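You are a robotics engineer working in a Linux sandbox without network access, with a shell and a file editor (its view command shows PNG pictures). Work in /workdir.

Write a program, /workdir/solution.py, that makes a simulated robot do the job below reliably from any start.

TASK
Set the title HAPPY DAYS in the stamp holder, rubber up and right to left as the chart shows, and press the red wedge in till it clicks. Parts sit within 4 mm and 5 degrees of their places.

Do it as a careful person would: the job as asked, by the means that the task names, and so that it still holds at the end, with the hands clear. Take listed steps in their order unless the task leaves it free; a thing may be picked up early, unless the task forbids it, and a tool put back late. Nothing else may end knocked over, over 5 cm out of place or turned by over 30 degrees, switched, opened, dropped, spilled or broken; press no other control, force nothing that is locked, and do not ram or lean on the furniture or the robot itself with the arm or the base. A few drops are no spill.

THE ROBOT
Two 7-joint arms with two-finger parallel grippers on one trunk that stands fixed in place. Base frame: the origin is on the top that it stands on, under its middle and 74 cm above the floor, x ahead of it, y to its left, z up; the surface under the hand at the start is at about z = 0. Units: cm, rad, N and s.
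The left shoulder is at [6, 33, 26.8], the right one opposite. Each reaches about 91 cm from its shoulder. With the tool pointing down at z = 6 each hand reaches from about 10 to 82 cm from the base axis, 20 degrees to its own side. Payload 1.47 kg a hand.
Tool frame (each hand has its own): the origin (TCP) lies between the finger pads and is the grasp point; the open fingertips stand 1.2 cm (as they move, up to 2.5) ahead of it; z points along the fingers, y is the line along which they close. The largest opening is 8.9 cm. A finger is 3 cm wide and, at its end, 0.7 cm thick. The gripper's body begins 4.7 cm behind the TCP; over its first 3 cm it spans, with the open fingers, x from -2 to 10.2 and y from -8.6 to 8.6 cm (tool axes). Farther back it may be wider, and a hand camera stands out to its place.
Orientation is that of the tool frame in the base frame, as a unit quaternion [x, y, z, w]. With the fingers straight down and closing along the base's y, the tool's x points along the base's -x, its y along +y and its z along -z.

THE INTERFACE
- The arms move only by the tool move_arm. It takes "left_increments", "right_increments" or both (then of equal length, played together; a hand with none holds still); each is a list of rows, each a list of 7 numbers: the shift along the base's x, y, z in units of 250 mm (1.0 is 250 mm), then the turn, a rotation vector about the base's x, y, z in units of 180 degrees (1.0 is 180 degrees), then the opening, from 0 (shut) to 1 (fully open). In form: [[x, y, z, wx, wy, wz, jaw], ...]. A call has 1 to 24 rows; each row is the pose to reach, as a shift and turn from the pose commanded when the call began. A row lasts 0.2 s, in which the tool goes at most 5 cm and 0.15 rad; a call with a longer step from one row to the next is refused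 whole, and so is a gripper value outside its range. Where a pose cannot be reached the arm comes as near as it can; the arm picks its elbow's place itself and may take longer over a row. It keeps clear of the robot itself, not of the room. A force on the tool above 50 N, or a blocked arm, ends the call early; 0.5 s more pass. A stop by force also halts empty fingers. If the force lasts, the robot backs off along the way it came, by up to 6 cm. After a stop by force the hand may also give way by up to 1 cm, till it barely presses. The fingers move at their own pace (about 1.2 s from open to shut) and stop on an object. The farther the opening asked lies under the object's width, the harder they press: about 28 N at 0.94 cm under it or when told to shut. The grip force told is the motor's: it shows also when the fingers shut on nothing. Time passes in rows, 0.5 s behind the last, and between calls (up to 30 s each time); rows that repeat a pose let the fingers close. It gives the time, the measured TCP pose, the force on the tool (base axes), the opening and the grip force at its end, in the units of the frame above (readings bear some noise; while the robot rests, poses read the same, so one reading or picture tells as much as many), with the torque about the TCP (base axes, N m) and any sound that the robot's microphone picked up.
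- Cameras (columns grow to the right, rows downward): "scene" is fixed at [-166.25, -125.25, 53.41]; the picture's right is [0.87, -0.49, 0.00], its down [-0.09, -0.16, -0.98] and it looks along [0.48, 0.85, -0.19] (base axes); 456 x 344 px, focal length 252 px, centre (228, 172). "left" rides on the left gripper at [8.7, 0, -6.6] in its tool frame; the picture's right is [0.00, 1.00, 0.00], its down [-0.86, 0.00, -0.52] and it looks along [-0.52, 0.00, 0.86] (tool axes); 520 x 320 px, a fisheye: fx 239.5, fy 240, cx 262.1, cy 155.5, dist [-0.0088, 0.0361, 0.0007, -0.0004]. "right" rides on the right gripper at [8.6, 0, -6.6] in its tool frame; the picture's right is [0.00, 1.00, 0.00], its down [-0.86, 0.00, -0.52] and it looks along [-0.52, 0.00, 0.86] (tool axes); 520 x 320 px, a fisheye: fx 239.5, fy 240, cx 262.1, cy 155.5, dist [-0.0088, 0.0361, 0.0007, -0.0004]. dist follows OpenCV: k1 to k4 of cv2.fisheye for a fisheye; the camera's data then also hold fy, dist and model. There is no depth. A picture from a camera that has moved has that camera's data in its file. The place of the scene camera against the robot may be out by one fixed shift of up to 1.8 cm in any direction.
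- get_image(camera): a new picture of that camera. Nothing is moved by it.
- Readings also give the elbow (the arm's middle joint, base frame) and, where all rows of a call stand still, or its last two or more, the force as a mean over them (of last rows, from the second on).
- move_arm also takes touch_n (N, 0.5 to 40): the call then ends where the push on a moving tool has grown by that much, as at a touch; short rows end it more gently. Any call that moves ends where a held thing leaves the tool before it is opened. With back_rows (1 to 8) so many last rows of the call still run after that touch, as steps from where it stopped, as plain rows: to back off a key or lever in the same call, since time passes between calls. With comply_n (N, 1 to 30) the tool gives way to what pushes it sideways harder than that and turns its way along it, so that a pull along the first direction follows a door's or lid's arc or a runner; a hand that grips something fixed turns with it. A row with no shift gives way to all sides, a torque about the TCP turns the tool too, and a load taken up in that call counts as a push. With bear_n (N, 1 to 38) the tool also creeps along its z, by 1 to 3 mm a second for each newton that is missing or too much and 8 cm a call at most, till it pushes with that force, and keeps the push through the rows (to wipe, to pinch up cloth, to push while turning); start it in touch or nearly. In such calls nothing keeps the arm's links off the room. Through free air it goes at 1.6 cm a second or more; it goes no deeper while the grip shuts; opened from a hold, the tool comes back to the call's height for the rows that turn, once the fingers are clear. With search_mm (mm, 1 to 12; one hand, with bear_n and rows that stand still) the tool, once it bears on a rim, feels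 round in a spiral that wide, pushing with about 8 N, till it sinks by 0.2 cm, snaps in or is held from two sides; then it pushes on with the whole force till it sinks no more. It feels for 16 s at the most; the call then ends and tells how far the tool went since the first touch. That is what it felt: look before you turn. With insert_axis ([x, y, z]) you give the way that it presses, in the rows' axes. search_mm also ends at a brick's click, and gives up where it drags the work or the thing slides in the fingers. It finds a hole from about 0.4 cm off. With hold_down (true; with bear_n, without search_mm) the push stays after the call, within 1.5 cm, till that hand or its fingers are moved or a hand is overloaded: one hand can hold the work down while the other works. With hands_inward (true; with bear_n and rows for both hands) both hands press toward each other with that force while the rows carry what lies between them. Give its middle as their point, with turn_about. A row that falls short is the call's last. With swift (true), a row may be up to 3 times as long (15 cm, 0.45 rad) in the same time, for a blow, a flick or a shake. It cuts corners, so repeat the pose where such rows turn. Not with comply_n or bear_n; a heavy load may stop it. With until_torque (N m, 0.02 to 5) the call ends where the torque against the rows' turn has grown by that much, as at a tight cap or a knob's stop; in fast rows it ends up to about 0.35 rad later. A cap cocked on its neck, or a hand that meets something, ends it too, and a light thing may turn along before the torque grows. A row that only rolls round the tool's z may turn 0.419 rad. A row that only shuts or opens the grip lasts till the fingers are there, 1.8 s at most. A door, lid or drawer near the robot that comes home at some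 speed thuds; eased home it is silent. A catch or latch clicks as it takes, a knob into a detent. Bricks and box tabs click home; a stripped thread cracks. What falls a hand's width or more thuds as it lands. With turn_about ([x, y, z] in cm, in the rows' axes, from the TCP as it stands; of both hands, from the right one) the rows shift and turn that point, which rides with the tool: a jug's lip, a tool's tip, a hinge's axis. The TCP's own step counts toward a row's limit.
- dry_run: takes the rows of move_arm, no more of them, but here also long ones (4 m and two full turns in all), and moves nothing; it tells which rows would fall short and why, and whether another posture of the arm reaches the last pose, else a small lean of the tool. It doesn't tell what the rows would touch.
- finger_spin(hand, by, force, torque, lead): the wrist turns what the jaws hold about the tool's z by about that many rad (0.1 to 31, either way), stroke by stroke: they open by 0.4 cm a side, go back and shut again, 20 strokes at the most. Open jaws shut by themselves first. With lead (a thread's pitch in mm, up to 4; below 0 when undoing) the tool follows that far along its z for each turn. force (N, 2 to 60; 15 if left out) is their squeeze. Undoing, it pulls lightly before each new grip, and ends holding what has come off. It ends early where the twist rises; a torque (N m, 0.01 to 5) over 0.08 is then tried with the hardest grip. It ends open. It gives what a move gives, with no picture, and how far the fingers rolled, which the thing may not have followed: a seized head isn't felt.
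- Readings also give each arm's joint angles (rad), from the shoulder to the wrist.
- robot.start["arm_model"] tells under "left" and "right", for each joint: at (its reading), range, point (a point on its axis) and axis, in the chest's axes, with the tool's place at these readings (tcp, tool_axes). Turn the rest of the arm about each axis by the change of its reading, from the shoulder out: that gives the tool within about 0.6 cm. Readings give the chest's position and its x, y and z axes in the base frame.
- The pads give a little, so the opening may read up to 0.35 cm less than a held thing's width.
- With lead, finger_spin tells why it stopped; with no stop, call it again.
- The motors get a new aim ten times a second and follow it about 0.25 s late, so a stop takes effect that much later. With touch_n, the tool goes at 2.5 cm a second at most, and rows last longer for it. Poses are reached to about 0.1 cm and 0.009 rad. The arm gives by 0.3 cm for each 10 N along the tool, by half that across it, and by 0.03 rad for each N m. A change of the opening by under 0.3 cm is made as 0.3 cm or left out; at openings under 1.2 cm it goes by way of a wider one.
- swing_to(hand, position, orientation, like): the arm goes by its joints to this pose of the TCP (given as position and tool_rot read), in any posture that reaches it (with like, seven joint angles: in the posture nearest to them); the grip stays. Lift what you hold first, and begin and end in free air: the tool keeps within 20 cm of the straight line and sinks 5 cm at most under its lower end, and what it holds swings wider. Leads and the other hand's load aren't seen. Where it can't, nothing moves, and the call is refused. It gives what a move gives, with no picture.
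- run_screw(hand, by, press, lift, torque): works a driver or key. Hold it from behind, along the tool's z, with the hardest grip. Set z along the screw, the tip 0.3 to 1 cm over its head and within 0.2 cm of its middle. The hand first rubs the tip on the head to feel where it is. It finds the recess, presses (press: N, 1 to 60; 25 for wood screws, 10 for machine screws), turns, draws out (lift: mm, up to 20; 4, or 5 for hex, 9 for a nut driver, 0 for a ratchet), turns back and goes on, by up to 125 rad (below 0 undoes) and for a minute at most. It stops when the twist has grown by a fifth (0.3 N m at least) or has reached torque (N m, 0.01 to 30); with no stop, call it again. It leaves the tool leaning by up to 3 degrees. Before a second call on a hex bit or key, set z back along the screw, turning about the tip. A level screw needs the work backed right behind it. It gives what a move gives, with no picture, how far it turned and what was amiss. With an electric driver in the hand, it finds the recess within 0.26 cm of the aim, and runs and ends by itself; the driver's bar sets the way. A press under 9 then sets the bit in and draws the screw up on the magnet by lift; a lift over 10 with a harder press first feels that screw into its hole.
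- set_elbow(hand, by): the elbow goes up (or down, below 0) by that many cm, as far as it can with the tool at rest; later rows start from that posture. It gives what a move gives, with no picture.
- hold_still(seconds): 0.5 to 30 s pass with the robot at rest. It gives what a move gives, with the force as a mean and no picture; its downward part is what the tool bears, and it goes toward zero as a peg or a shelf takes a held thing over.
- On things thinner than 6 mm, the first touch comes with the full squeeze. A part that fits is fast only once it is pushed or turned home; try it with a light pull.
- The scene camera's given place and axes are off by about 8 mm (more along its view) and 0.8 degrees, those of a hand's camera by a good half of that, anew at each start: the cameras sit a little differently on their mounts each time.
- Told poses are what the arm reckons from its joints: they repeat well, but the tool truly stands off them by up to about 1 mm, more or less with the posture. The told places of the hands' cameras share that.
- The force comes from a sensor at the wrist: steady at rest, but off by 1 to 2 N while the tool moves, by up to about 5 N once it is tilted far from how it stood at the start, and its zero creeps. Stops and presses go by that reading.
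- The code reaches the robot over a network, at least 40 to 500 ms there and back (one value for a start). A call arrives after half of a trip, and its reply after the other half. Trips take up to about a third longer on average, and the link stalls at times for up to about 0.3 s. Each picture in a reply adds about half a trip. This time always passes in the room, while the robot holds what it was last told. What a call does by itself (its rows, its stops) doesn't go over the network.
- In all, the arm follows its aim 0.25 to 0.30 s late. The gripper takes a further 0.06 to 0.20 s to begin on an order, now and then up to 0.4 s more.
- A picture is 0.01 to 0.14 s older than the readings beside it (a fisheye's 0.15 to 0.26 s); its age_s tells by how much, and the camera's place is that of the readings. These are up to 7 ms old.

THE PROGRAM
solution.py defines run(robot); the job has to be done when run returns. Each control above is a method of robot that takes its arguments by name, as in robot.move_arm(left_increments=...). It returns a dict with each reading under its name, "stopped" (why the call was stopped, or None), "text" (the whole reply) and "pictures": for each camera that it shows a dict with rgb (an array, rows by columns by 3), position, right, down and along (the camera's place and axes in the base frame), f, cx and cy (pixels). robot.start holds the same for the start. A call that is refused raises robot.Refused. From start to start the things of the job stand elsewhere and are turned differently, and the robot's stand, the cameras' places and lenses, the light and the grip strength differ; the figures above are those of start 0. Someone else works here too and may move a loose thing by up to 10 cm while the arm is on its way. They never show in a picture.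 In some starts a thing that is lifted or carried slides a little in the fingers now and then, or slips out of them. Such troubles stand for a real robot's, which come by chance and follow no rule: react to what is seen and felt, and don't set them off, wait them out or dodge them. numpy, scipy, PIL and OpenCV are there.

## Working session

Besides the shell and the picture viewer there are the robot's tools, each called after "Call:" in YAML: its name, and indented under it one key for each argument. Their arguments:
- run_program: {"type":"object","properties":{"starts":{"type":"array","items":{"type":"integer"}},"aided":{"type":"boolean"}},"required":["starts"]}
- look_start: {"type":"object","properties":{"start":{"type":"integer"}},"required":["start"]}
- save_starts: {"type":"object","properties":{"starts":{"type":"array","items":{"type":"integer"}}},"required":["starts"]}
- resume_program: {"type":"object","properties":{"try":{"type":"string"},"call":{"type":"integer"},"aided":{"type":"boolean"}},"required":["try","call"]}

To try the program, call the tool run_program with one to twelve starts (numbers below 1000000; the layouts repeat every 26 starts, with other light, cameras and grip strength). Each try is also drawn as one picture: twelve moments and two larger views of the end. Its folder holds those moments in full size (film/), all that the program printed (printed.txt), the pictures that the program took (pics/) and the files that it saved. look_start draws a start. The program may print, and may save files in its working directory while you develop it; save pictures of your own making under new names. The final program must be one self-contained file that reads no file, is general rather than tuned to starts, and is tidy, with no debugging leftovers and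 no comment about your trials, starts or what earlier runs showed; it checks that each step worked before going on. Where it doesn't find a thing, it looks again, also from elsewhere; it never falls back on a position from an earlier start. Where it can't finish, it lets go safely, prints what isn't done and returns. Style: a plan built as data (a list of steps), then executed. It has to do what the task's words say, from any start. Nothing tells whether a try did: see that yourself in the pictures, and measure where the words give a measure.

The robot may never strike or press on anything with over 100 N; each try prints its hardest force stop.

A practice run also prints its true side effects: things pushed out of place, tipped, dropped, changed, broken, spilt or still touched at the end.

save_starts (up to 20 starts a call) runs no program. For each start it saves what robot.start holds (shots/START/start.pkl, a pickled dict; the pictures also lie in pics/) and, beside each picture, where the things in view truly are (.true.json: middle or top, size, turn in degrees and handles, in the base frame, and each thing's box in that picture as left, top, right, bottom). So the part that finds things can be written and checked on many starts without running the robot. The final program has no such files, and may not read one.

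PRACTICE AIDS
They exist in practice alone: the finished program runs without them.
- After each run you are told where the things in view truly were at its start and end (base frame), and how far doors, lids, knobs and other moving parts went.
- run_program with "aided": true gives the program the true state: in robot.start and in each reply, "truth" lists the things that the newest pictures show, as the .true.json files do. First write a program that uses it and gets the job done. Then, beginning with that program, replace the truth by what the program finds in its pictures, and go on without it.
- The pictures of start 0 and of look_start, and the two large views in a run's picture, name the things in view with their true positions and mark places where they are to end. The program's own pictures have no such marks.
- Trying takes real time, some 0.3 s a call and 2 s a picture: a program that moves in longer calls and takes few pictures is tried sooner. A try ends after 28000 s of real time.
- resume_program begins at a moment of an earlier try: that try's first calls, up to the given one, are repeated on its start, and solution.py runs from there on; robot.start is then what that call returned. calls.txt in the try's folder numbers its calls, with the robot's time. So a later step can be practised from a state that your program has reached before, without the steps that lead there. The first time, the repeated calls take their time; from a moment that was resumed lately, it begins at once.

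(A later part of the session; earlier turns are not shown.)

```bash
cd /workdir && wc -l src/*.py && cat src/g_rig.py src/h_job.py
```

```text
  164 src/a_geo.py
    1 src/armmodel.py
   55 src/b_kin.py
   35 src/c_glyphs.py
   96 src/c_shapes.py
  310 src/d_view.py
  340 src/e_scene.py
  235 src/f_plan.py
  125 src/g_rig.py
  363 src/h_job.py
   57 src/mech.py
   52 src/mech2.py
   44 src/xlib.py
   62 src/xlib2.py
   27 src/z_dev.py
 1966 total


# --------------------------------------------------------------- the robot

class Setback(Exception):
    """Something didn't go as planned; the step is taken up again."""


class Unfinished(Exception):
    """A step can't be done."""


def raised(t, height):
    return shifted(t, max(0.0, height - t[2, 3]) * UP)


class Rig:
    """The robot's controls; one hand works while the other is parked."""

    def __init__(self, robot):
        self.robot, self.reading, self.sounds = robot, robot.start, []
        chest = pose(robot.start["chest position"], np.array(robot.start["chest axes"]).T)
        self.arms = {hand: Arm(robot.start["arm_model"][hand], chest) for hand in HANDS}
        self.bench = Bench(self.arms)
        self.jaw = {hand: min(1.0, self.width(hand) / OPEN) for hand in HANDS}
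        self.mounts, self.active, self.load = {}, None, None

    def tool(self, hand=None):
        hand = hand or self.active
        return pose(self.reading[f"{hand}_position"], Rotation.from_quat(self.reading[f"{hand}_tool_rot"]).as_matrix())

    def width(self, hand=None):
        return self.reading[f"{hand or self.active}_width"]

    def take(self, reply):
        self.reading = {**self.reading, **reply}
        self.sounds += [str(reply["heard"])] if reply.get("heard") else []
        trace(self, reply)  #DEV
        return reply["stopped"]

    def rows(self, target, step):
        here = self.tool()
        shift, spin = target[:3, 3] - here[:3, 3], angle_of(target[:3, :3] @ here[:3, :3].T)
        count = int(np.clip(np.ceil(max(np.linalg.norm(shift) / step, np.linalg.norm(spin) / 0.12)), 1, 23))
        return [[float(v) for v in (*(shift * k / count / 25), *(spin * k / count / np.pi), self.jaw[self.active])]
                for k in [*range(1, count + 1), count]]

    def glide(self, target, step=2.5, **guards):
        """Go straight to a pose by steps of so many cm; gives why the move was stopped, if it was."""
        return self.take(self.robot.move_arm(**{f"{self.active}_increments": self.rows(target, step)}, **guards))

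    def rise(self, cm):
        return self.glide(shifted(self.tool(), cm * UP), 1.5)

    def in_reach(self, target):
        reply = self.robot.dry_run(**{f"{self.active}_increments": self.rows(target, 5.0)})
        if "fall short" in reply["text"]: log("dry", reply["text"][:400])  #DEV
        return "fall short" not in reply["text"]

    def set_jaws(self, opening):
        self.jaw[self.active] = min(1.0, opening / OPEN)
        self.take(self.robot.move_arm(**{f"{self.active}_increments": [[0, 0, 0, 0, 0, 0, self.jaw[self.active]]]}))

    def look(self):
        reply = self.robot.get_image(camera=self.active)
        view = View(reply["pictures"][self.active], self.active, self.tool(), self.width(), self.mounts.get(self.active))
        keep(self, view, reply)  #DEV
        if self.bench.fixtures:
            view.screens = fixture_solids(self.bench.fixtures)[:1]
        return view

    def use(self, hand):
        """Make a hand the working one, with the other swung away from the bench."""
        if hand != self.active:
            idle = self.active = OTHER[hand]
            away = turn("z", PARKED[idle]) @ (42, 0, 0)
            self.travel(pose(self.arms[idle].shoulder + away, tool_rot(PARKED[idle] + 180)))
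            self.active = hand

    def travel(self, target):
        """Swing to a pose by the lowest way that is clear of everything known."""
        for height, roundabout in itertools.product((0, 13, 17, 21, 26, 32), (False, True)):
            way = self.way_to(target, height, roundabout)
            if way is None:
                continue
            try:
                stopped = self.tool()[2, 3] < height - 0.2 and self.glide(raised(self.tool(), height))
                for t, q in way:
                    stopped = stopped or self.take(self.robot.swing_to(
                        hand=self.active, position=t[:3, 3].tolist(), like=q.tolist(),
                        orientation=Rotation.from_matrix(t[:3, :3]).as_quat().tolist()))
            except self.robot.Refused:
                log("refused", height, roundabout, sys.exc_info()[1])  #DEV
                continue
            if not stopped and np.linalg.norm(self.tool()[:3, 3] - target[:3, 3]) > 0.3:
                stopped = self.glide(target)
            if stopped or np.linalg.norm(self.tool()[:3, 3] - target[:3, 3]) > 0.5:
                raise Setback("the arm was stopped on its way")
            return
        self.bench.barred.append((self.active, target))
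        raise Setback("no clear way for the arm")

    def way_to(self, target, height, roundabout):
        """Stops (pose, joint angles) of a clear way at a height, straight or wide of the bases; or None."""
        arm, bench = self.arms[self.active], self.bench
        stops = [raised(self.tool(), height), raised(target, height)]
        if roundabout:
            stops[1:1] = [bench.in_the_open(t) for t in stops]
        postures = [np.array(self.reading[f"{self.active}_joint angles"])]
        postures = [arm.solve(stops[0], postures[0])] + [bench.posture(self.active, t) for t in stops[1:]]
        if any(q is None for q in postures):
            return None
        solids = bench.solids() + [bench.shoulder[OTHER[self.active]]]
        load = () if self.load is None else apply(self.load.pose, skin(-self.load.size / 2, self.load.size / 2, 0.9))

        def room(t):
            return bench.room(t, self.width(), solids, load)

        least, way = min(0.9, room(stops[0]) - 0.15, room(stops[-1]) - 0.15), []
        for a, b, stop in zip(postures, postures[1:], stops[1:]):
            if any(room(arm.forward(q)[0]) < least for q in np.linspace(a, b, 40)):
                return None
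            legs = int(np.ceil(np.abs((b - a) / (1.2, 1.0, 1.2, 1.2, 1.5, 1.5, 7)).max()))
            way += [(arm.forward(q)[0], q) for q in np.linspace(a, b, legs + 1)[1:-1]] + [(stop, b)]
        return way


# ----------------------------------------------------------------- the job

# Where the left hand looks for an overview (x, y, distance, yaw, pitch); the right hand mirrors it.
OVERVIEWS = (
    ((31, 33, 31, -50, 20), (29, 14, 29, -90, 5), (26, 24, 31, 180, 10),
     (29, 38, 29, 85, 5), (31, 24, 31, 15, 20), (28, 4, 30, 0, 25)),
    ((40, 32, 31, -70, 5), (22, 6, 30, -130, 0), (18, 22, 31, 150, 0),
     (32, 46, 31, 60, 10), (38, 18, 31, -20, 15), (24, 2, 30, 170, 15)),
)
TRIES = 14


class Job:
    """The steps of the plan; each one checks its outcome and goes on until that is right."""

    def __init__(self, robot):
        self.rig = Rig(robot)
        self.bench = self.rig.bench
        self.overviews = itertools.cycle(OVERVIEWS)

    # -- looking

    def survey(self):
        """Look over the whole bench, and again from elsewhere if something is missing."""
        views = []
        for _ in OVERVIEWS:
            views += self.overview(next(self.overviews))
            if self.read_bench(views):
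                return
        if self.bench.fixtures is None:
            raise Unfinished("the board with the holder was not found")

    def overview(self, looks):
        rig, views = self.rig, []
        for hand in sorted(HANDS, key=lambda hand: hand != rig.active):
            rig.use(hand)
            rig.set_jaws(OPEN)
            side = 1 if hand == "left" else -1
            for x, y, distance, yaw, pitch in looks:
                with contextlib.suppress(Setback):
                    rig.travel(view_pose((x, side * y, 2), distance, side * yaw, pitch))
                    views.append(rig.look())
        return views

    def read_bench(self, views):
        """Find everything in the views; tells whether all that is still needed was found."""
        rig, bench = self.rig, self.bench
        if bench.fixtures is None:
            rig.mounts = fit_mounts(views) or {}
            for view in views:
                view.remount(rig.mounts.get(view.hand))
            bench.fixtures = find_fixtures(views) if rig.mounts else None
            if bench.fixtures is None:
                return False
        for view in views:
            view.screens = fixture_solids(bench.fixtures)[:1]
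        area = Plan((2, -64), (60, 64), 0.25)
        bench.parts = self.loose(find_wedge(views, bench.fixtures, area) + upright_stamps(views, bench.fixtures))
        missing = Counter([*TITLE, "wedge"][len(bench.row):]) - Counter(part.name for part in bench.parts)
        fallen = fallen_stamps(views, bench.fixtures, bench.parts + bench.row, area) if missing else []
        bench.parts += fallen
        log("bench", [(p.name, p.at.round(1).tolist(), int(p.sure)) for p in bench.parts], bench.fixtures["holder"][:2, 3], missing)  #DEV
        return "wedge" not in missing and len(fallen) >= sum(missing.values())

    def loose(self, parts):
        return thinned([(0, part) for part in parts], self.bench.row)

    def views_of(self, point, distance, yaws):
        views = []
        for yaw in yaws:
            found = self.bench.viewpoint(point, distance, yaw, self.rig.active)
            if found and all(np.linalg.norm(found[1] - view.tool) > 2 for view in views):
                with contextlib.suppress(Setback):
                    self.rig.use(found[0])
                    self.rig.travel(found[1])
                    if self.rig.width() < OPEN - 1:
                        self.rig.set_jaws(OPEN)
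                    views.append(self.rig.look())
        return views

    def inspect(self, part):
        """Look closely at a part from the sides that show its way round, and note what stands there."""
        bench = self.bench
        toward = heading(part.pose[:3, 1] if abs(part.pose[2, 2]) > 0.7 else part.pose[:3, 2])
        sides = (0, 180) if part.upright and part.name in OUTLINES else (0, 90, 180)
        views = self.views_of(part.at, 20, [toward + side for side in sides])
        if len(views) < 2:
            views += self.views_of(part.at, 24, [toward - 90, toward + 90])
        if len(views) >= 2:
            bench.parts.remove(part)
            self.note(views, part.at, 4.0)
        part.checked = True

    def note(self, views, centre, reach):
        """Bring the known parts around a point up to date from views of it."""
        bench, area = self.bench, Plan(centre - reach, centre + reach, 0.25)
        seen = [part for part in upright_stamps(views, bench.fixtures) if apart(part.at, centre) < reach + 9]
        seen = self.loose(find_wedge(views, bench.fixtures, area) + seen)
        if all(apart(part.at, centre) > 1.2 for part in seen):
            seen += fallen_stamps(views, bench.fixtures, seen + bench.row, area)
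        for part in seen:
            part.checked = part.checked or apart(part.at, centre) < 1.2
        log("noted", [(p.name, p.at.round(2).tolist(), round(heading(p.pose[:3, 0])), round(p.pose[2, 2], 2), int(p.sure), int(p.checked)) for p in seen if apart(p.at, centre) < reach + 1], LAST.pop('read', ''), LAST.pop('wedge', ''))  #DEV
        bench.merge(seen)

    def look_around(self, point):
        """Search near where a part was last known."""
        self.note(self.views_of((*point[:2], 2), 28, (-70, 180, 70)), point, 13.0)

    # -- setting a part

    def set_part(self, name):
        """Bring a part of this name to the next place in the row."""
        count = len(self.bench.row)
        for _ in range(TRIES):
            try:
                self.advance(name)
            except Setback as trouble:
                print(f"{name}: {trouble}")
                self.recover()
            if len(self.bench.row) > count:
                return
        raise Unfinished(f"{name} could not be set")

    def advance(self, name):
        """Do the next useful thing for a part: find it, inspect it, free it, stand it up or set it."""
        bench, active = self.bench, self.rig.active
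        wanted = [part for part in bench.parts if part.name == name]
        unread = [part for part in bench.parts if part.name == "?" and name != "wedge"]
        parts = bench.in_the_way() or wanted or unread
        if not parts:
            return self.survey()
        for move in (bench.to_row(part, active) for part in parts if part.checked and part.name == name):
            if move:
                return self.put_in_row(move)
        parts.sort(key=lambda part: not part.upright)
        to_come = [*TITLE, "wedge", "?"][len(bench.row):]
        crowding = [other for other in bench.parts if other not in parts and other.name in to_come and apart(other.at, parts[0].at) < 9]
        for part in parts + crowding:
            if not part.checked:
                return self.inspect(part)
            move = bench.to_spot(part, active)
            if move:
                return self.put_aside(move)
        return self.survey()

    def pick_up(self, move):
        """Check from just above that the part is still there, then grip and lift it."""
        rig, bench, part = self.rig, self.bench, move.part
        log("PICK", part.name, move.hand, part.at.round(2), "w", move.width, "open", round(move.opening, 1), "pitch", round(np.degrees(np.arcsin(move.pick[2, 0]))), "goal", move.goal[:3, 3].round(1))  #DEV
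        rig.use(move.hand)
        if abs(rig.width() - move.opening) > 0.2:
            rig.set_jaws(move.opening)
        rig.travel(shifted(move.pick, HOVER * UP))
        view = rig.look()
        t = confirmed(view, part)
        bench.parts.remove(part)
        bench.merge([other for other in self.loose(upright_stamps([view], bench.fixtures))
                     if apart(other.at, part.at) < 12 and (t is None or apart(other.at, part.at) > 1.5)])
        if t is None:
            self.look_around(part.at)
            raise Setback("it is no longer where it was seen")
        log("hover", (t[:3, 3] - part.at).round(2), round(np.degrees(angle_of(t[:3, :3] @ part.pose[:3, :3].T)[2]), 1), versus(part.name, t))  #DEV
        move.pick, part.pose = t @ inv(part.pose) @ move.pick, t
        bench.parts.append(part)
        if bench.room(move.pick, move.opening, bench.solids(part)) < -0.08:
            raise Setback("there is no room for the fingers")
        if not rig.in_reach(move.pick) or rig.glide(move.pick, 0.5, touch_n=4):
            bench.barred.append((move.hand, move.pick))
            part.checked = False
            raise Setback("the fingers did not get down beside it")
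        rig.set_jaws(0)
        if abs(rig.width() - move.width) > 0.4:
            part.checked = False
            rig.set_jaws(move.opening)
            raise Setback("the grip missed")
        bench.parts.remove(part)
        rig.load = Part(part.name, inv(move.pick) @ part.pose, part.sure)
        rig.rise(max(HOVER, MAT_Z + STAMP[2] + 1.0 - part.corners[:, 2].min()))
        self.check_grip(move)

    def check_grip(self, move):
        if abs(self.rig.width() - move.width) > 0.6:
            raise Setback("it slipped out of the fingers")

    def held(self):
        return Part(self.rig.load.name, self.rig.tool() @ self.rig.load.pose, self.rig.load.sure)

    def measure_load(self):
        """See how the held part sits in the fingers now."""
        part = self.held()
        t, fit = held_pose(self.rig.look(), part)
        log("held", (t[:3, 3] - part.at).round(2), round(np.degrees(angle_of(t[:3, :3] @ part.pose[:3, :3].T) @ self.rig.tool()[:3, 1]), 1), round(fit, 2), versus(part.name, part.pose))  #DEV
        moved = np.linalg.norm(t[:3, 3] - part.at) > 0.2 or np.linalg.norm(angle_of(t[:3, :3] @ part.pose[:3, :3].T)) > 0.09
        if moved and fit > 0.85:
            self.rig.load.pose = inv(self.rig.tool()) @ t

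    def let_go(self, opening):
        """Open the fingers and rise; gives the part as it was left."""
        part, self.rig.load = self.held(), None
        self.rig.set_jaws(opening)
        self.rig.rise(HOVER + 0.5)
        return part

    def put_aside(self, move):
        self.pick_up(move)
        self.set_down(move)

    def set_down(self, move):
        """Lower the held part onto its free place till it touches."""
        rig = self.rig
        rig.travel(shifted(move.place, HOVER * UP))
        self.check_grip(move)
        if rig.load.name != "?":
            self.measure_load()
        place = move.goal @ inv(rig.load.pose)
        if not (self.bench.fits(place, move.opening, self.bench.solids()) and self.bench.workable(move.hand, place)):
            place = move.place
        rig.glide(shifted(place, -0.3 * UP), 0.3, touch_n=3)
        self.check_grip(move)
        if rig.tool()[2, 3] - place[2, 3] > 1.1:
            self.bench.parts.append(Part("?", move.goal, False))
            raise Setback("something is in the way on the free place")
        part = self.let_go(move.width + 1.4)
        part.pose = move.goal
        self.bench.parts.append(part)

    def put_in_row(self, move):
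        """Lower a part into the channel, slide a stamp home, let go and see that it stands in its place."""
        rig, bench = self.rig, self.bench
        slot = slot_pose(bench.fixtures["holder"], len(bench.row))
        self.pick_up(move)
        rig.travel(shifted(move.place, (STAMP[2] + 1.6) * UP))
        self.lower_in(move)
        if move.part.name != "wedge":
            self.slide_home(move, slot)
        part = self.let_go(move.width + 1.4)
        t = confirmed(rig.look(), Part(part.name, slot))
        log("after", t is not None and apply(inv(slot), t[:3, 3]).round(2), versus(part.name, slot))  #DEV
        if t is None or not in_place(t, slot):
            bench.parts.append(part)
            raise Setback("it doesn't stand in its place")
        bench.row.append(Part(part.name, slot))

    def lower_in(self, move):
        """Go down between the rails by touch; where the part lands on something, try a little aside."""
        rig = self.rig
        for along, across in ((0, 0), (0, 0.13), (0, -0.13), (-0.2, 0), (0.15, 0), (0, 0.26), (0, -0.26)):
            self.check_grip(move)
            self.measure_load()
            place = move.goal @ pose((along, across, 0)) @ inv(rig.load.pose)
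            if self.bench.room(place, move.opening, self.bench.solids()) < -0.1:
                raise Setback("it has slid too far in the fingers")
            above = raised(place, rig.tool()[2, 3])
            if np.linalg.norm(above - rig.tool()) > 0.1:
                rig.glide(above)
            rig.glide(shifted(place, -0.4 * UP), 0.25, touch_n=5)
            self.check_grip(move)
            log("lowered", round(rig.tool()[2, 3] - place[2, 3], 2))  #DEV
            if rig.tool()[2, 3] - place[2, 3] < 0.7:
                return
            rig.glide(above, 1.5)
        raise Setback("it doesn't go in between the rails")

    def slide_home(self, move, slot):
        rig, along = self.rig, slot[:3, 0]
        rig.rise(0.1)
        for force in (3, 6):
            to_go = (slot[:3, 3] - self.held().at) @ along
            if to_go > 0.2:
                rig.glide(shifted(rig.tool(), (to_go + 0.6) * along), 0.08, touch_n=force)
        self.check_grip(move)

    def recover(self):
        """After a setback: get clear, and put down or look for what was being carried."""
        rig, bench = self.rig, self.bench
        lost = self.held() if rig.load and rig.width() < 0.8 else None
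        if lost:
            rig.load = None
        if rig.tool()[2, 3] < 11.5:
            rig.glide(raised(rig.tool(), 12), 1.5)
        if lost:
            self.look_around(lost.at)
        for _ in range(3):
            if rig.load:
                part = self.held()
                move = Move(rig.active, part, rig.tool(), rig.width(), rig.width() + 1.2)
                if rig.width() < 0.8:
                    rig.load = None
                elif bench.aim(move, bench.spots(part, squared(part.pose[:3, :3]))):
                    with contextlib.suppress(Setback):
                        self.set_down(move)
        if rig.load:
            raise Unfinished("no place was found to put the held part down")

    # -- finishing

    def check_row(self):
        """See that every part set so far stands in its place."""
        unseen = list(self.bench.row)
        for distance, yaw in ((20, 0), (18, 25), (22, -25)):
            for half in (unseen[:5], unseen[5:]):
                if half:
                    for view in self.views_of(np.mean([part.at for part in half], 0), distance, [yaw]):
                        seen = [(part, confirmed(view, part)) for part in unseen]
                        log("row", [(part.name, t is not None and apply(inv(part.pose), t[:3, 3]).round(2).tolist()[:2]) for part, t in seen])  #DEV
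                        unseen = [part for part, t in seen if t is None or not in_place(t, part.pose)]
        if unseen:
            raise Unfinished("not seen in place: " + " ".join(part.name for part in unseen))

    def press_wedge(self):
        """Press on the wedge with shut fingers, a little harder each time, till it clicks."""
        rig, bench, wedge = self.rig, self.bench, self.bench.row[-1]
        touches = [wedge.pose @ pose((-0.25, 0, WEDGE[2] / 2 + tip_ahead(0)), tool_rot(yaw)) for yaw in (90, -90)]
        for hand, touch in itertools.product(sorted(HANDS, key=lambda hand: hand != rig.active), touches):
            if bench.fits(shifted(touch, 0.6 * UP), 0, bench.solids()) and bench.workable(hand, touch):
                rig.use(hand)
                rig.travel(shifted(touch, HOVER * UP))
                rig.set_jaws(0)
                rig.glide(shifted(touch, -0.5 * UP), 0.25, touch_n=3)
                for force in (14, 18, 23):
                    rig.sounds.clear()
                    rig.glide(shifted(touch, -1.3 * UP), 0.07, touch_n=force)
                    seated = rig.tool()[2, 3] - touch[2, 3] < 0.3
                    clicked = any(word in sound for sound in rig.sounds for word in ("snap", "click"))
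                    rig.rise(HOVER if clicked and seated else 0.4)
                    if clicked and seated:
                        return
                rig.rise(HOVER)
        raise Unfinished("the wedge was not heard to click")

    def withdraw(self):
        """Leave the working hand open, empty and well above the bench."""
        rig = self.rig
        if rig.load:
            rig.glide(shifted(rig.tool(), -self.held().corners[:, 2].min() * UP), 0.5, touch_n=3)
            self.let_go(rig.width() + 1.4)
        rig.glide(raised(rig.tool(), 24))
        rig.set_jaws(OPEN)


# Each step: what it achieves, the method that does it, and that method's arguments.
PLAN = [
    ("find the holder and the parts", Job.survey, ()),
    *[(f"set {letter} as number {number}", Job.set_part, (letter,)) for number, letter in enumerate(TITLE, 1)],
    ("put the wedge in behind the row", Job.set_part, ("wedge",)),
    ("press the wedge in till it clicks", Job.press_wedge, ()),
    ("check the finished row", Job.check_row, ()),
]


def run(robot):
    job = Job(robot)
    for number, (_, step, arguments) in enumerate(PLAN):
        log("STEP", _)  #DEV
        try:
            step(job, *arguments)
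        except (Unfinished, Setback, robot.Refused) as trouble:
            print(f"Stopped: {trouble}. Not done: " + "; ".join(aim for aim, _, _ in PLAN[number:]))
            break
    job.withdraw()
```

```bash
cd /workdir && cat src/f_plan.py src/z_dev.py
```

```text
# ---------------------------------------------------------------- planning

BASE_RADIUS, MAST_RADIUS = 7.8, 7.0
ENTRY_GAP = 0.6
HOVER = 4.0
PARKED = {"left": 100, "right": -165}


def skin(low, high, step):
    points = lattice(*[np.linspace(a, b, int(np.ceil((b - a) / step)) + 1) for a, b in zip(low, high)])
    return points[(np.isclose(points, low) | np.isclose(points, high)).any(1)]


@lru_cache(maxsize=None)
def hand_points(opening):
    """Points on the hand and wrist in the tool frame, and the room that each of them needs."""
    wide = min(opening / 2 + 5.6, 8.6)
    groups = [(skin(*box, step), need) for box, (step, need)
              in zip(finger_boxes(opening), 2 * [(0.38, 0.12), (0.7, 0.2), (1.0, 0.3), (1.3, 0.4)])]
    groups += [(skin(*box, 1.3), 0.6) for box in (((-1.2, -wide, -11), (1.2, wide, -5.5)),
                                                  ((6.0, -2.5, -9), (10.2, 2.5, -4.7)),
                                                  ((3.0, -2.5, -14), (10.0, 2.5, -9)))]
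    ring = np.array([turn("z", angle)[:, 0] for angle in range(0, 360, 20)])
    groups += [(ring * (4.2 if back < 15 else 5.0) - back * UP, 0.6) for back in np.arange(7.7, 32, 2.0)]
    return np.vstack([points for points, _ in groups]), np.concatenate([np.full(len(p), need) for p, need in groups])


@dataclass
class Move:
    """One hand takes a part at pick and sets it down so that it has the pose goal."""

    hand: str
    part: Part
    pick: np.ndarray
    width: float
    opening: float
    goal: np.ndarray = None

    @property
    def place(self):
        return self.goal @ inv(self.part.pose) @ self.pick


def slot_pose(holder, index):
    """Where the part with this number belongs, counted from the holder's right end."""
    if index < len(TITLE):
        return holder @ pose((CHANNEL_HALF[0] - STAMP[0] * (index + 0.5), 0, FLOOR_Z - MAT_Z + STAMP[2] / 2))
    return holder @ pose((-STAMP[0] * index / 2, 0, FLOOR_Z - MAT_Z + WEDGE[2] / 2))


def entry_pose(holder, index):
    """Where it is lowered: a stamp goes in clear of its neighbour and is then slid home."""
    return slot_pose(holder, index) @ pose((-ENTRY_GAP if index < len(TITLE) else 0, 0, 0))


def in_place(t, slot):
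    return apart(t[:3, 3], slot[:3, 3]) < 0.35 and t[:3, 0] @ slot[:3, 0] > np.cos(np.radians(5))


def row_grasps(part):
    """Grips from above that leave the face toward the neighbour in the row free: (cost, pick, width, opening)."""
    width, depth = part.size[1], 1.35 if part.name == "wedge" else 1.45
    tcp = (part.size[0] / 2 - 0.2 - PAD_HALF, 0, part.size[2] / 2 - depth + tip_ahead(width))
    return [(cost, part.pose @ pose(tcp, tool_rot(yaw)), width, width + spare)
            for yaw in (0, 180) for cost, spare in ((0.0, 1.2), (0.8, 0.7))]


def any_grasps(part, pitches=(0, 12, -12, -22, -28, 25, 40, 55, 66), offsets=(0, 0.5, -0.5, 1, -1, 1.5, -1.5)):
    """Grips across either level axis of a part, at many leans and offsets: (cost, pick, width, opening)."""
    *level, vertical = np.argsort(np.abs(part.pose[2, :3]))
    down = -part.pose[:3, vertical] * np.sign(part.pose[2, vertical])
    top = part.at - down * part.size[vertical] / 2
    for axis, sign in itertools.product(level, (1, -1)):
        across, width = sign * part.pose[:3, axis], part.size[axis]
        square = np.array([np.cross(across, down), across, down]).T
        face = apply(part.pose, lattice(*[[0] if k == axis else np.arange(0.05, size, 0.1) - size / 2
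                                          for k, size in enumerate(part.size)]))
        for pitch, offset, short in itertools.product(pitches, offsets, (0.0, 0.5)):
            rot = square @ turn("y", pitch)
            depth = min(1.5, part.size[vertical] - 0.3 - PAD_HALF * abs(np.sin(np.radians(pitch)))) - short
            pick = pose(top + square @ (offset, 0, depth) - tip_ahead(width) * rot[:, 2], rot)
            on_pad = apply(inv(pick), face)
            area = 0.01 * ((np.abs(on_pad[:, 0]) < PAD_HALF) & (on_pad[:, 2] < tip_ahead(width))).sum()
            if area > 0.9:
                cost = abs(pitch) / 60 + abs(offset) / 5 + max(0.0, 2.6 - area) + 3 * abs(across[2])
                yield from ((cost + extra, pick, width, width + spare) for extra, spare in ((0.0, 1.2), (0.8, 0.7)))


def view_pose(target, distance, yaw, pitch):
    """The tool pose from which its camera looks straight at a point."""
    rot = tool_rot(yaw, pitch)
    return pose(np.asarray(target) - rot @ (distance * CAMERA_ALONG + CAMERA_AT), rot)


class Bench:
    """What is known of the bench, and which poses of the hands are safe on it."""

    def __init__(self, arms):
        self.arms, self.fixtures = arms, None
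        self.parts, self.row, self.barred = [], [], []
        self.columns = [(arm.shoulder[:2], BASE_RADIUS) for arm in arms.values()] + [(np.zeros(2), MAST_RADIUS)]
        self.shoulder = {hand: solid(pose(arm.shoulder, turn("z", PARKED[hand] + 100)), (0, -5, -6), (12, 5, 6))
                         for hand, arm in arms.items()}

    def merge(self, seen):
        """Take newly seen parts in, in place of known ones that they contradict."""
        for part in seen:
            there = [old for old in self.parts if overlaps(part, [(old.pose, old.size / 2)]) or part.name == old.name == "wedge"]
            if not any(old.checked and old.name == part.name and np.linalg.norm(old.at - part.at) < 0.4 for old in there):
                self.parts = [old for old in self.parts if old not in there] + [part]

    def solids(self, *without):
        """Everything to keep off; before the first look, a slab as high as anything on the bench."""
        if self.fixtures is None:
            return [solid(np.eye(4), (0, -99, -9), (99, 99, 14.5))]
        around = [solid(np.eye(4), (-99, -99, -9), (99, 99, 0)), solid(self.fixtures["board"], (-99, 25.5, -9), (99, 99, 99))]
        loose = [(part.pose, part.size / 2) for part in self.parts + self.row if part not in without]
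        return around + fixture_solids(self.fixtures) + loose

    def room(self, tool, opening, solids, load=()):
        """The spare room in cm around a hand, and around points of a load given in its frame."""
        points, need = hand_points(round(float(opening), 1))
        points, need = apply(tool, np.vstack([points, *load])), np.r_[need, np.zeros(len(load))]
        off_columns = min(np.hypot(*(points[:, :2] - at).T).min() - radius for at, radius in self.columns)
        return min((distances(points, solids) - need).min(), off_columns)

    def posture(self, hand, tool):
        """Joint angles for a tool pose that keep the forearm's end off the robot and the bench, or None."""
        for q in self.arms[hand].postures(tool):
            wrist = self.arms[hand].forward(q)[1][5]
            if wrist[2] > 8.5 and all(apart(wrist, at) > radius + 4.5 or wrist[2] > 42 for at, radius in self.columns):
                return q
        return None

    def strain(self, hand, tool):
        """A cost for working cramped or stretched."""
        reach = apart(tool[:3, 3] - 24 * tool[:3, 2], self.arms[hand].shoulder)
        return max(0.0, (22 - reach) / 10, (reach - 63) / 10)

    def workable(self, hand, tool):
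        if any(hand == other and apart(tool[:3, 3], t[:3, 3]) < 2 and np.linalg.norm(angle_of(tool[:3, :3] @ t[:3, :3].T)) < 0.08
               for other, t in self.barred):
            return False
        return all(distances(apply(t, hand_points(OPEN)[0]), [self.shoulder[OTHER[hand]]]).min() > 0.6
                   and self.posture(hand, t) is not None for t in (tool, shifted(tool, HOVER * UP)))

    def fits(self, tool, opening, solids):
        return all(self.room(shifted(tool, up * UP), opening, solids) > 0 for up in (0, HOVER))

    def plan(self, part, grasps, goals, active):
        """The safest move that takes a part by one of the grasps to one of the goals, or None."""
        if not goals:
            return None
        solids, options = self.solids(part), []
        for cost, pick, width, opening in grasps:
            place = Move(None, part, pick, width, opening, goals[0]).place
            if place[2, 2] < -0.25 and self.room(place, opening, [solid(np.eye(4), (-99, -99, -9), (99, 99, MAT_Z))]) > 0.1:
                room = self.room(pick, opening, solids)
                options += [(cost + 4 * max(0.0, 0.35 - room) + self.strain(hand, pick) + 0.3 * (hand != active),
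                             Move(hand, part, pick, width, opening)) for hand in HANDS if room > 0]
        for _, move in sorted(options, key=lambda option: option[0]):
            if self.fits(move.pick, move.opening, solids) and self.workable(move.hand, move.pick) and self.aim(move, goals):
                return move
        return None

    def aim(self, move, goals):
        """Give a move the first of the goals at which its hand has room."""
        solids = self.solids(move.part)
        for move.goal in goals:
            if self.fits(move.place, move.opening, solids) and self.workable(move.hand, move.place):
                return True
        return False

    def spots(self, part, rot):
        """Poses for a part at free places on the mat, the nearest first."""
        board = self.fixtures["board"]
        places = apply(board, lattice(np.arange(-38, 39, 2), np.arange(-12.5, 8, 2), [0.6]))
        others = [box for box in self.solids(part) if box[0][2, 3] > MAT_Z]
        free = (distances(places, others, 9.0) > 4.4) & (distances(places, fixture_solids(self.fixtures)[:1], 9.0) > 8.5)
        places = [place for place in places[free] if all(apart(place, at) > 25 for at, _ in self.columns)]
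        chosen = []
        for place in sorted(places, key=lambda place: apart(place, part.at)):
            if all(apart(place, other) > 3.5 for other in chosen):
                chosen.append(place)
        poses = [resting(part.size, place, turn("z", yaw) @ rot, MAT_Z)
                 for place in chosen[:8] for yaw in sorted(range(-135, 181, 45), key=abs)]
        solids = self.solids(part)
        return [t for t in poses if self.handy(Part(part.name, t), solids)]

    def handy(self, part, solids):
        """Whether a part could be gripped with ease for the row or, if it lies, for standing it up."""
        grasps = row_grasps(part) if part.upright else any_grasps(part, (-22,), (0.5,))
        return any(pick[:3, 2] @ part.pose[:3, 2] < -0.3 and self.room(pick, opening, solids) > 0.15
                   and any(self.strain(hand, pick) == 0 and self.workable(hand, pick) for hand in HANDS)
                   for _, pick, width, opening in grasps if opening > width + 1)

    def to_row(self, part, active):
        """The move that puts a part next in the row, if it can be taken for that as it stands."""
        if not (part.upright and part.sure):
            return None
        return self.plan(part, row_grasps(part), [entry_pose(self.fixtures["holder"], len(self.row))], active)

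    def to_spot(self, part, active):
        """The move to a free place that leaves a part upright, or else as near to it as can be."""
        grasps = list(any_grasps(part))
        sides = [sign * axis for axis in np.eye(3)[:2] for sign in (1, -1)]
        for side in [UP] + sorted(sides, key=lambda side: -part.pose[2, :3] @ side):
            if part.pose[2, :3] @ side > -0.7 and (side is UP or not part.upright):
                move = self.plan(part, grasps, self.spots(part, tipped_up(part.pose[:3, :3], side)), active)
                if move:
                    return move
        return None

    def in_the_way(self):
        """Loose parts in the holder's channel, or so near it that the fingers would meet them."""
        lane = solid(self.fixtures["holder"], (-12, -2.8, 1.2), (12, 2.8, 9))
        return [part for part in self.parts if distances(apply(part.pose, skin(-part.size / 2, part.size / 2, 0.6)), [lane]).min() < 0]

    def in_the_open(self, tool):
        """A tool pose drawn away from the nearest of the robot's columns."""
        at = min((at for at, _ in self.columns), key=lambda at: apart(at, tool[:3, 3]))
        return shifted(tool, np.r_[unit(tool[:2, 3] - at), 0] * max(0.0, 27 - apart(at, tool[:3, 3])))

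    def viewpoint(self, target, distance, yaw, active):
        """A hand and a tool pose for looking at a point, toward yaw as nearly as can be; or None."""
        solids = self.solids()
        hands = sorted(HANDS, key=lambda hand: hand != active)
        choices = itertools.product(hands, (0, 20, -20, 40, -40, 65, -65, 90, -90), (-14, -4, 8, 20))
        for hand, off, pitch in sorted(choices, key=lambda c: 50 * (c[0] != active) + abs(c[1]) + 1.5 * c[2]):
            tool = view_pose(target, distance, yaw + off, pitch)
            if self.room(tool, OPEN, solids) > 1.0 and self.workable(hand, tool):
                return hand, tool
        return None


import pickle, sys, time, builtins, traceback
np.set_printoptions(precision=2, suppress=True, linewidth=200, legacy='1.25')
LAST = {}; SHOTS = []; _log = open('log.txt', 'w'); NOW = [0]
def log(*a, quiet=False):
    _log.write(('   . ' if quiet else '') + f'[{NOW[0]:.0f}s #{len(SHOTS) - 1}] ' + ' '.join(str(x) for x in a) + '\n'); _log.flush()
def print(*a):
    builtins.print(f'[{NOW[0]:.0f}s]', *a); log('PRINT', *a)
def trace(rig, r):
    NOW[0] = r['time_s']; h = rig.active
    log(sys._getframe(2).f_code.co_name, h[0], r[h + '_position'], 'F', r[h + '_contact_force'], 'w', r[h + '_width'], (r['stopped'] or '')[:150], r.get('heard') or '', quiet=True)
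def keep(rig, view, reply):
    p = dict(reply['pictures'][view.hand]); p['png'] = cv2.imencode('.png', np.asarray(p.pop('rgb'), np.uint8))[1]
    p.update(tag=sys._getframe(2).f_code.co_name, hand=view.hand, tcp=view.tool, width=view.opening, truth=reply.get('truth'), time=NOW[0],
             load=rig.load and (rig.load.name, rig.load.pose), parts=[(q.name, q.pose, q.sure, q.checked) for q in rig.bench.parts], row=[(q.name, q.pose) for q in rig.bench.row])
    SHOTS.append(p); LAST['rig'] = rig
def versus(name, t):
    c = [q for q in SHOTS[-1]['truth'] or [] if ('stamp' in q['name'][5:] or q['name'] == 'red wedge') and np.linalg.norm(t[:3, 3] - q['centre']) < 1.5]
    return [('TRUE', q['name'], (q['centre'] - t[:3, 3]).round(2).tolist(), round((q['yaw'] - heading(t[:3, 0]) + 180) % 360 - 180), q['tilt']) for q in c]
_run = run
def run(robot):
    try: _run(robot)
    except Exception: log(traceback.format_exc()); raise
    finally:
        log('END cpu', round(time.process_time()))
        if 'rig' in LAST: pickle.dump(dict(shots=SHOTS, mounts=LAST['rig'].mounts, fixtures=LAST['rig'].bench.fixtures), open('run.pkl', 'wb'))
```

```bash
cd /workdir && cat src/a_geo.py src/b_kin.py src/c_shapes.py
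```

```text
import contextlib
import itertools
from collections import Counter
from dataclasses import dataclass
from functools import cached_property, lru_cache, partial

import cv2
import numpy as np
from scipy import ndimage
from scipy.optimize import least_squares
from scipy.spatial.transform import Rotation

TITLE = "HAPPY*DAYS"
HANDS = ("left", "right")
OTHER = {"left": "right", "right": "left"}
UP = np.array([0.0, 0.0, 1.0])


# ---------------------------------------------------------------- geometry

def turn(axis, degrees):
    return Rotation.from_euler(axis, degrees, degrees=True).as_matrix()


def rotvec(w):
    return cv2.Rodrigues(np.asarray(w, float))[0]


def angle_of(rot):
    return Rotation.from_matrix(rot).as_rotvec()


def pose(position=(0, 0, 0), rot=np.eye(3)):
    out = np.eye(4)
    out[:3, :3], out[:3, 3] = rot, position
    return out


def inv(t):
    return pose(-t[:3, :3].T @ t[:3, 3], t[:3, :3].T)


def apply(t, points):
    return np.asarray(points, float) @ t[:3, :3].T + t[:3, 3]


def shifted(t, by):
    return pose(t[:3, 3] + by, t[:3, :3])


def heading(v):
    return float(np.degrees(np.arctan2(v[1], v[0])))


def unit(v):
    return v / np.maximum(np.linalg.norm(v, axis=-1, keepdims=True), 1e-12)


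def tool_rot(yaw, pitch=0.0):
    """Fingers down, the camera looking toward yaw; pitch raises the camera's side."""
    return turn("z", yaw) @ np.diag([-1.0, 1.0, -1.0]) @ turn("y", pitch)


def tipped_up(rot, side):
    """A turn tipped by the least angle that makes one of its own directions point up."""
    now = rot @ side
    return rotvec(unit(np.cross(now, UP)) * np.arccos(np.clip(now[2], -1, 1))) @ rot


def squared(rot):
    axis = np.abs(rot[2]).argmax()
    return tipped_up(rot, np.eye(3)[axis] * np.sign(rot[2, axis]))


def corners(low, high):
    return np.array(list(itertools.product(*zip(low, high))), float)


def carry(poses, points):
    """Points (n, 3) under each of the poses (k, 4, 4): (k, n, 3)."""
    return points @ poses[:, :3, :3].transpose(0, 2, 1) + poses[:, None, :3, 3]


def nudged(t, twists):
    """A pose under each twist: a shift and a turn about its own origin, in base axes."""
    out = np.repeat(t[None], len(twists), 0)
    out[:, :3, :3] = Rotation.from_rotvec(twists[:, 3:]).as_matrix() @ t[:3, :3]
    out[:, :3, 3] += twists[:, :3]
    return out


def free_moves(cm, degrees):
    return np.diag([cm] * 3 + [np.radians(degrees)] * 3)


def flat_moves(cm, degrees):
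    return free_moves(cm, degrees)[[0, 1, 5]]


def lattice(*axes):
    return np.stack(np.meshgrid(*axes, indexing="ij"), -1).reshape(-1, len(axes))


def polish(score, start, moves, rounds=7):
    """Climb a score of poses from start along the given twists; gives the pose and its score."""
    n = len(moves)
    probes = lattice(*[(0.0, -1.0, 1.0)] * n)
    probes = probes[np.abs(probes).sum(1) <= 2]
    i, j = np.triu_indices(n)
    solver = np.linalg.pinv(np.c_[probes, probes[:, i] * probes[:, j], np.ones(len(probes))])
    here, size, best = start, 1.0, (start, -np.inf)
    for _ in range(rounds):
        poses = nudged(here, size * probes @ moves)
        values = score(poses)
        top = int(np.argmax(values))
        if values[top] > best[1]:
            best = poses[top], float(values[top])
        terms = solver @ values
        curve = np.zeros((n, n))
        curve[i, j] = terms[n:-1]
        curve += curve.T
        here = best[0]
        if np.linalg.eigvalsh(curve)[-1] < -1e-9 and values[top] >= best[1]:
            step = -np.linalg.solve(curve, terms[:n])
            length = np.abs(step).max()
            here = nudged(poses[0], (size * step * min(1.0, 2.0 / (length + 1e-9)) @ moves)[None])[0]
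            size *= 0.5 if length < 1 else 1.0
        elif top == 0 or values[top] < best[1]:
            size *= 0.5
        if size < 0.1:
            break
    return best


def comb(score, start, reach, step, yaws):
    """The best of level shifts and turns of a pose, polished."""
    span = np.arange(-reach, reach + 1e-6, step)
    poses = nudged(start, lattice(span, span, [0], [0], [0], np.radians(yaws)))
    return polish(score, poses[np.argmax(score(poses))], flat_moves(step / 2, (yaws[1] - yaws[0]) / 3), 5)


def apart(a, b):
    """The level distance between two points."""
    return float(np.hypot(a[0] - b[0], a[1] - b[1]))


def pierced(eye, points, frame, half):
    """Which lines of sight from an eye to points pass through a box."""
    back = inv(frame)
    start = apply(back, eye)
    run = apply(back, points) - start + 1e-9
    a, b = (-half - start) / run, (half - start) / run
    return np.maximum(np.minimum(a, b).max(-1), 0) < np.minimum(np.maximum(a, b).min(-1), 1)


def solve(misses, start, step=0.01):
    """Least squares that shrugs off outliers."""
    def slopes(x):
        here = misses(x)
        return np.array([(misses(x + d) - here) / step for d in np.eye(len(x)) * step]).T

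    rough = least_squares(misses, start, slopes, loss="soft_l1", max_nfev=15).x
    return least_squares(misses, rough, slopes, loss="cauchy", max_nfev=15).x


# -------------------------------------------------------------- kinematics

class Arm:
    """The joint chain of one arm, for choosing postures with the elbow up."""

    def __init__(self, model, chest):
        self.at = np.array(model["at"])
        self.range = np.array(model["range"])
        self.points = apply(chest, model["point"])
        self.axes = unit(np.array(model["axis"]) @ chest[:3, :3].T)
        self.tool = chest @ pose(model["tcp"], Rotation.from_matrix(np.array(model["tool_axes"]).T).as_matrix())
        self.shoulder = self.points[0]

    def forward(self, q):
        rot, shift = np.eye(3), np.zeros(3)
        points, axes = np.empty((7, 3)), np.empty((7, 3))
        for i in range(7):
            points[i], axes[i] = rot @ self.points[i] + shift, rot @ self.axes[i]
            rot = rot @ rotvec(self.axes[i] * (q[i] - self.at[i]))
            shift = points[i] - rot @ self.points[i]
        return pose(shift, rot) @ self.tool, points, axes

    def solve(self, target, seed):
        """Joint angles for a tool pose, with the upper arm's twist kept as in seed."""
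        q, free = np.array(seed, float), [0, 1, 3, 4, 5, 6]
        for _ in range(40):
            tool, points, axes = self.forward(q)
            miss = np.r_[(target[:3, 3] - tool[:3, 3]) / 30, cv2.Rodrigues(target[:3, :3] @ tool[:3, :3].T)[0][:, 0]]
            if np.abs(miss).max() < 5e-4:
                return q
            jac = np.vstack([np.cross(axes, tool[:3, 3] - points).T / 30, axes.T])[:, free]
            step = np.linalg.solve(jac.T @ jac + 1e-4 * np.eye(6), jac.T @ miss)
            q[free] += step * min(1.0, 0.4 / np.abs(step).max())
        return None

    def margin(self, q):
        return float(np.minimum(q - self.range[:, 0], self.range[:, 1] - q).min())

    def postures(self, target):
        """Postures that reach a pose, the most natural one first."""
        seed = np.array([0.0, 0.0, 0.0, 1.9, 0.0, 1.24, 0.0])
        wrist = target[:3, 3] - 24 * target[:3, 2]
        swing = heading(wrist - self.shoulder) - heading(self.forward(seed)[0][:3, 3] - self.shoulder)
        seed[0] = np.radians(swing) * np.sign(self.axes[0, 2])
        tool, _, axes = self.forward(seed)
        seed[6] = np.radians(heading(target[:3, 1]) - heading(tool[:3, 1])) * np.sign(axes[6, 2])
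        for twist in (0.0, 0.35, -0.35, 0.7, -0.7):
            seed[2] = twist
            q = self.solve(target, seed)
            if q is not None:
                q[[4, 6]] = (q[[4, 6]] + np.pi) % (2 * np.pi) - np.pi
                if self.margin(q) > 0.12:
                    yield q



# ------------------------------------------------------------ known shapes
# A thing's own frame: x along the row toward its start, y toward the letters' heads, z up.
# Parts have their origin in the middle, fixtures on the mat under their middle.

STAMP = np.array([1.8, 2.4, 3.3])
WEDGE = np.array([1.2, 2.3, 3.1])
WEDGE_PROFILE = ((0.3, -1.55), (0.6, -1.1), (0.6, 1.55), (-0.6, 1.55), (-0.6, -1.1), (-0.3, -1.55))
FACE_Z, LABEL_Z, LABEL_SCALE = 1.6, 0.58, 0.54
MAT_Z, FLOOR_Z, RAIL_Z = 1.4, 2.55, 4.0
CHANNEL_HALF = np.array([9.75, 1.28])

OPEN = 8.9
PAD_HALF = 1.5
CAMERA_AT = np.array([8.65, 0.0, -6.6])
CAMERA_ALONG = np.array([-0.517, 0.0, 0.856])


def both_sides(axis, *boxes):
    """Boxes (low, high) together with their mirror images along an axis."""
    flip = np.where(np.arange(3) == axis, -1, 1)
    return [np.sort(np.multiply(box, sign), 0) for sign in (1, flip) for box in boxes]


FIXTURES = {
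    "board": [((-42, -16.5, -MAT_Z), (42, 16.5, 0))],
    "holder": both_sides(0, ((9.75, -2.05, 0), (10.95, 2.05, 2.6)), ((8.9, -2.9, 0), (11.8, 2.9, 0.9)))
    + both_sides(1, ((-9.75, 1.3, 0), (9.75, 1.78, 2.6)), ((-2, 2.1, 0), (2, 2.9, 0.9)))
    + [((-9.75, -1.3, 0), (9.75, 1.3, FLOOR_Z - MAT_Z))],
    "chart": [((-16, -4.2, 0), (16, 4.2, 0.5))],
    "stand": [((-2, -1.8, 0), (2, 1.8, 0.4))] + both_sides(0, ((0.65, -1.4, 0), (1.25, 1.4, 1.8))),
}
CHART_CARD = pose((0, 0.09, 6.55), turn("x", 60.5)), np.array([16, 6.95, 0.2])


def tip_ahead(opening):
    """How far the fingertips stand ahead of the TCP: they ride on links 5.5 cm long."""
    return float(np.sqrt(5.5 ** 2 - (opening / 2 - 0.9) ** 2) - 3.0)


def finger_boxes(opening):
    """Tip, blade, knuckle and link of both fingers as (low, high) corners in the tool frame."""
    pad, tip = opening / 2, tip_ahead(opening)
    return both_sides(1, ((-1.5, pad, tip - 1.8), (1.5, pad + 0.72, tip)),
                      ((-1.6, pad, tip - 4.0), (1.6, pad + 1.4, tip - 1.8)),
                      ((-1.7, pad, tip - 5.4), (1.7, pad + 2.4, tip - 4.0)),
                      ((-1.9, 1.0, tip - 8.5), (1.9, pad + 3.8, tip - 5.4)))


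def solid(t, low, high):
    """A box in the frame t as (its own frame, half its size)."""
    return t @ pose(np.add(low, high) / 2), np.subtract(high, low) / 2


def fixture_solids(fixtures):
    card = fixtures["chart"] @ CHART_CARD[0], CHART_CARD[1]
    return [card] + [solid(t, *box) for name, t in fixtures.items() for box in FIXTURES[name]]


def distances(points, solids, most=2.0):
    """How far each point is outside the nearest box, up to most; below 0 inside."""
    out = np.full(len(points), most)
    low, high = points.min(0) - most, points.max(0) + most
    for frame, half in solids:
        reach = np.abs(frame[:3, :3]) @ half
        if (frame[:3, 3] + reach > low).all() and (frame[:3, 3] - reach < high).all():
            beyond = np.abs(frame[:3, :3].T @ (points - frame[:3, 3]).T) - half[:, None]
            out = np.minimum(out, np.sqrt((np.maximum(beyond, 0) ** 2).sum(0)) + np.minimum(beyond.max(0), 0))
    return out


@dataclass(eq=False)
class Part:
    """A stamp, named by its letter or "?", or the wedge."""

    name: str
    pose: np.ndarray
    sure: bool = True  # its way round is known
    checked: bool = False  # it has been seen well enough to be gripped

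    @property
    def size(self):
        return WEDGE if self.name == "wedge" else STAMP

    @property
    def at(self):
        return self.pose[:3, 3]

    @property
    def corners(self):
        return apply(self.pose, corners(-self.size / 2, self.size / 2))

    @property
    def upright(self):
        return self.pose[2, 2] > 0.85
```

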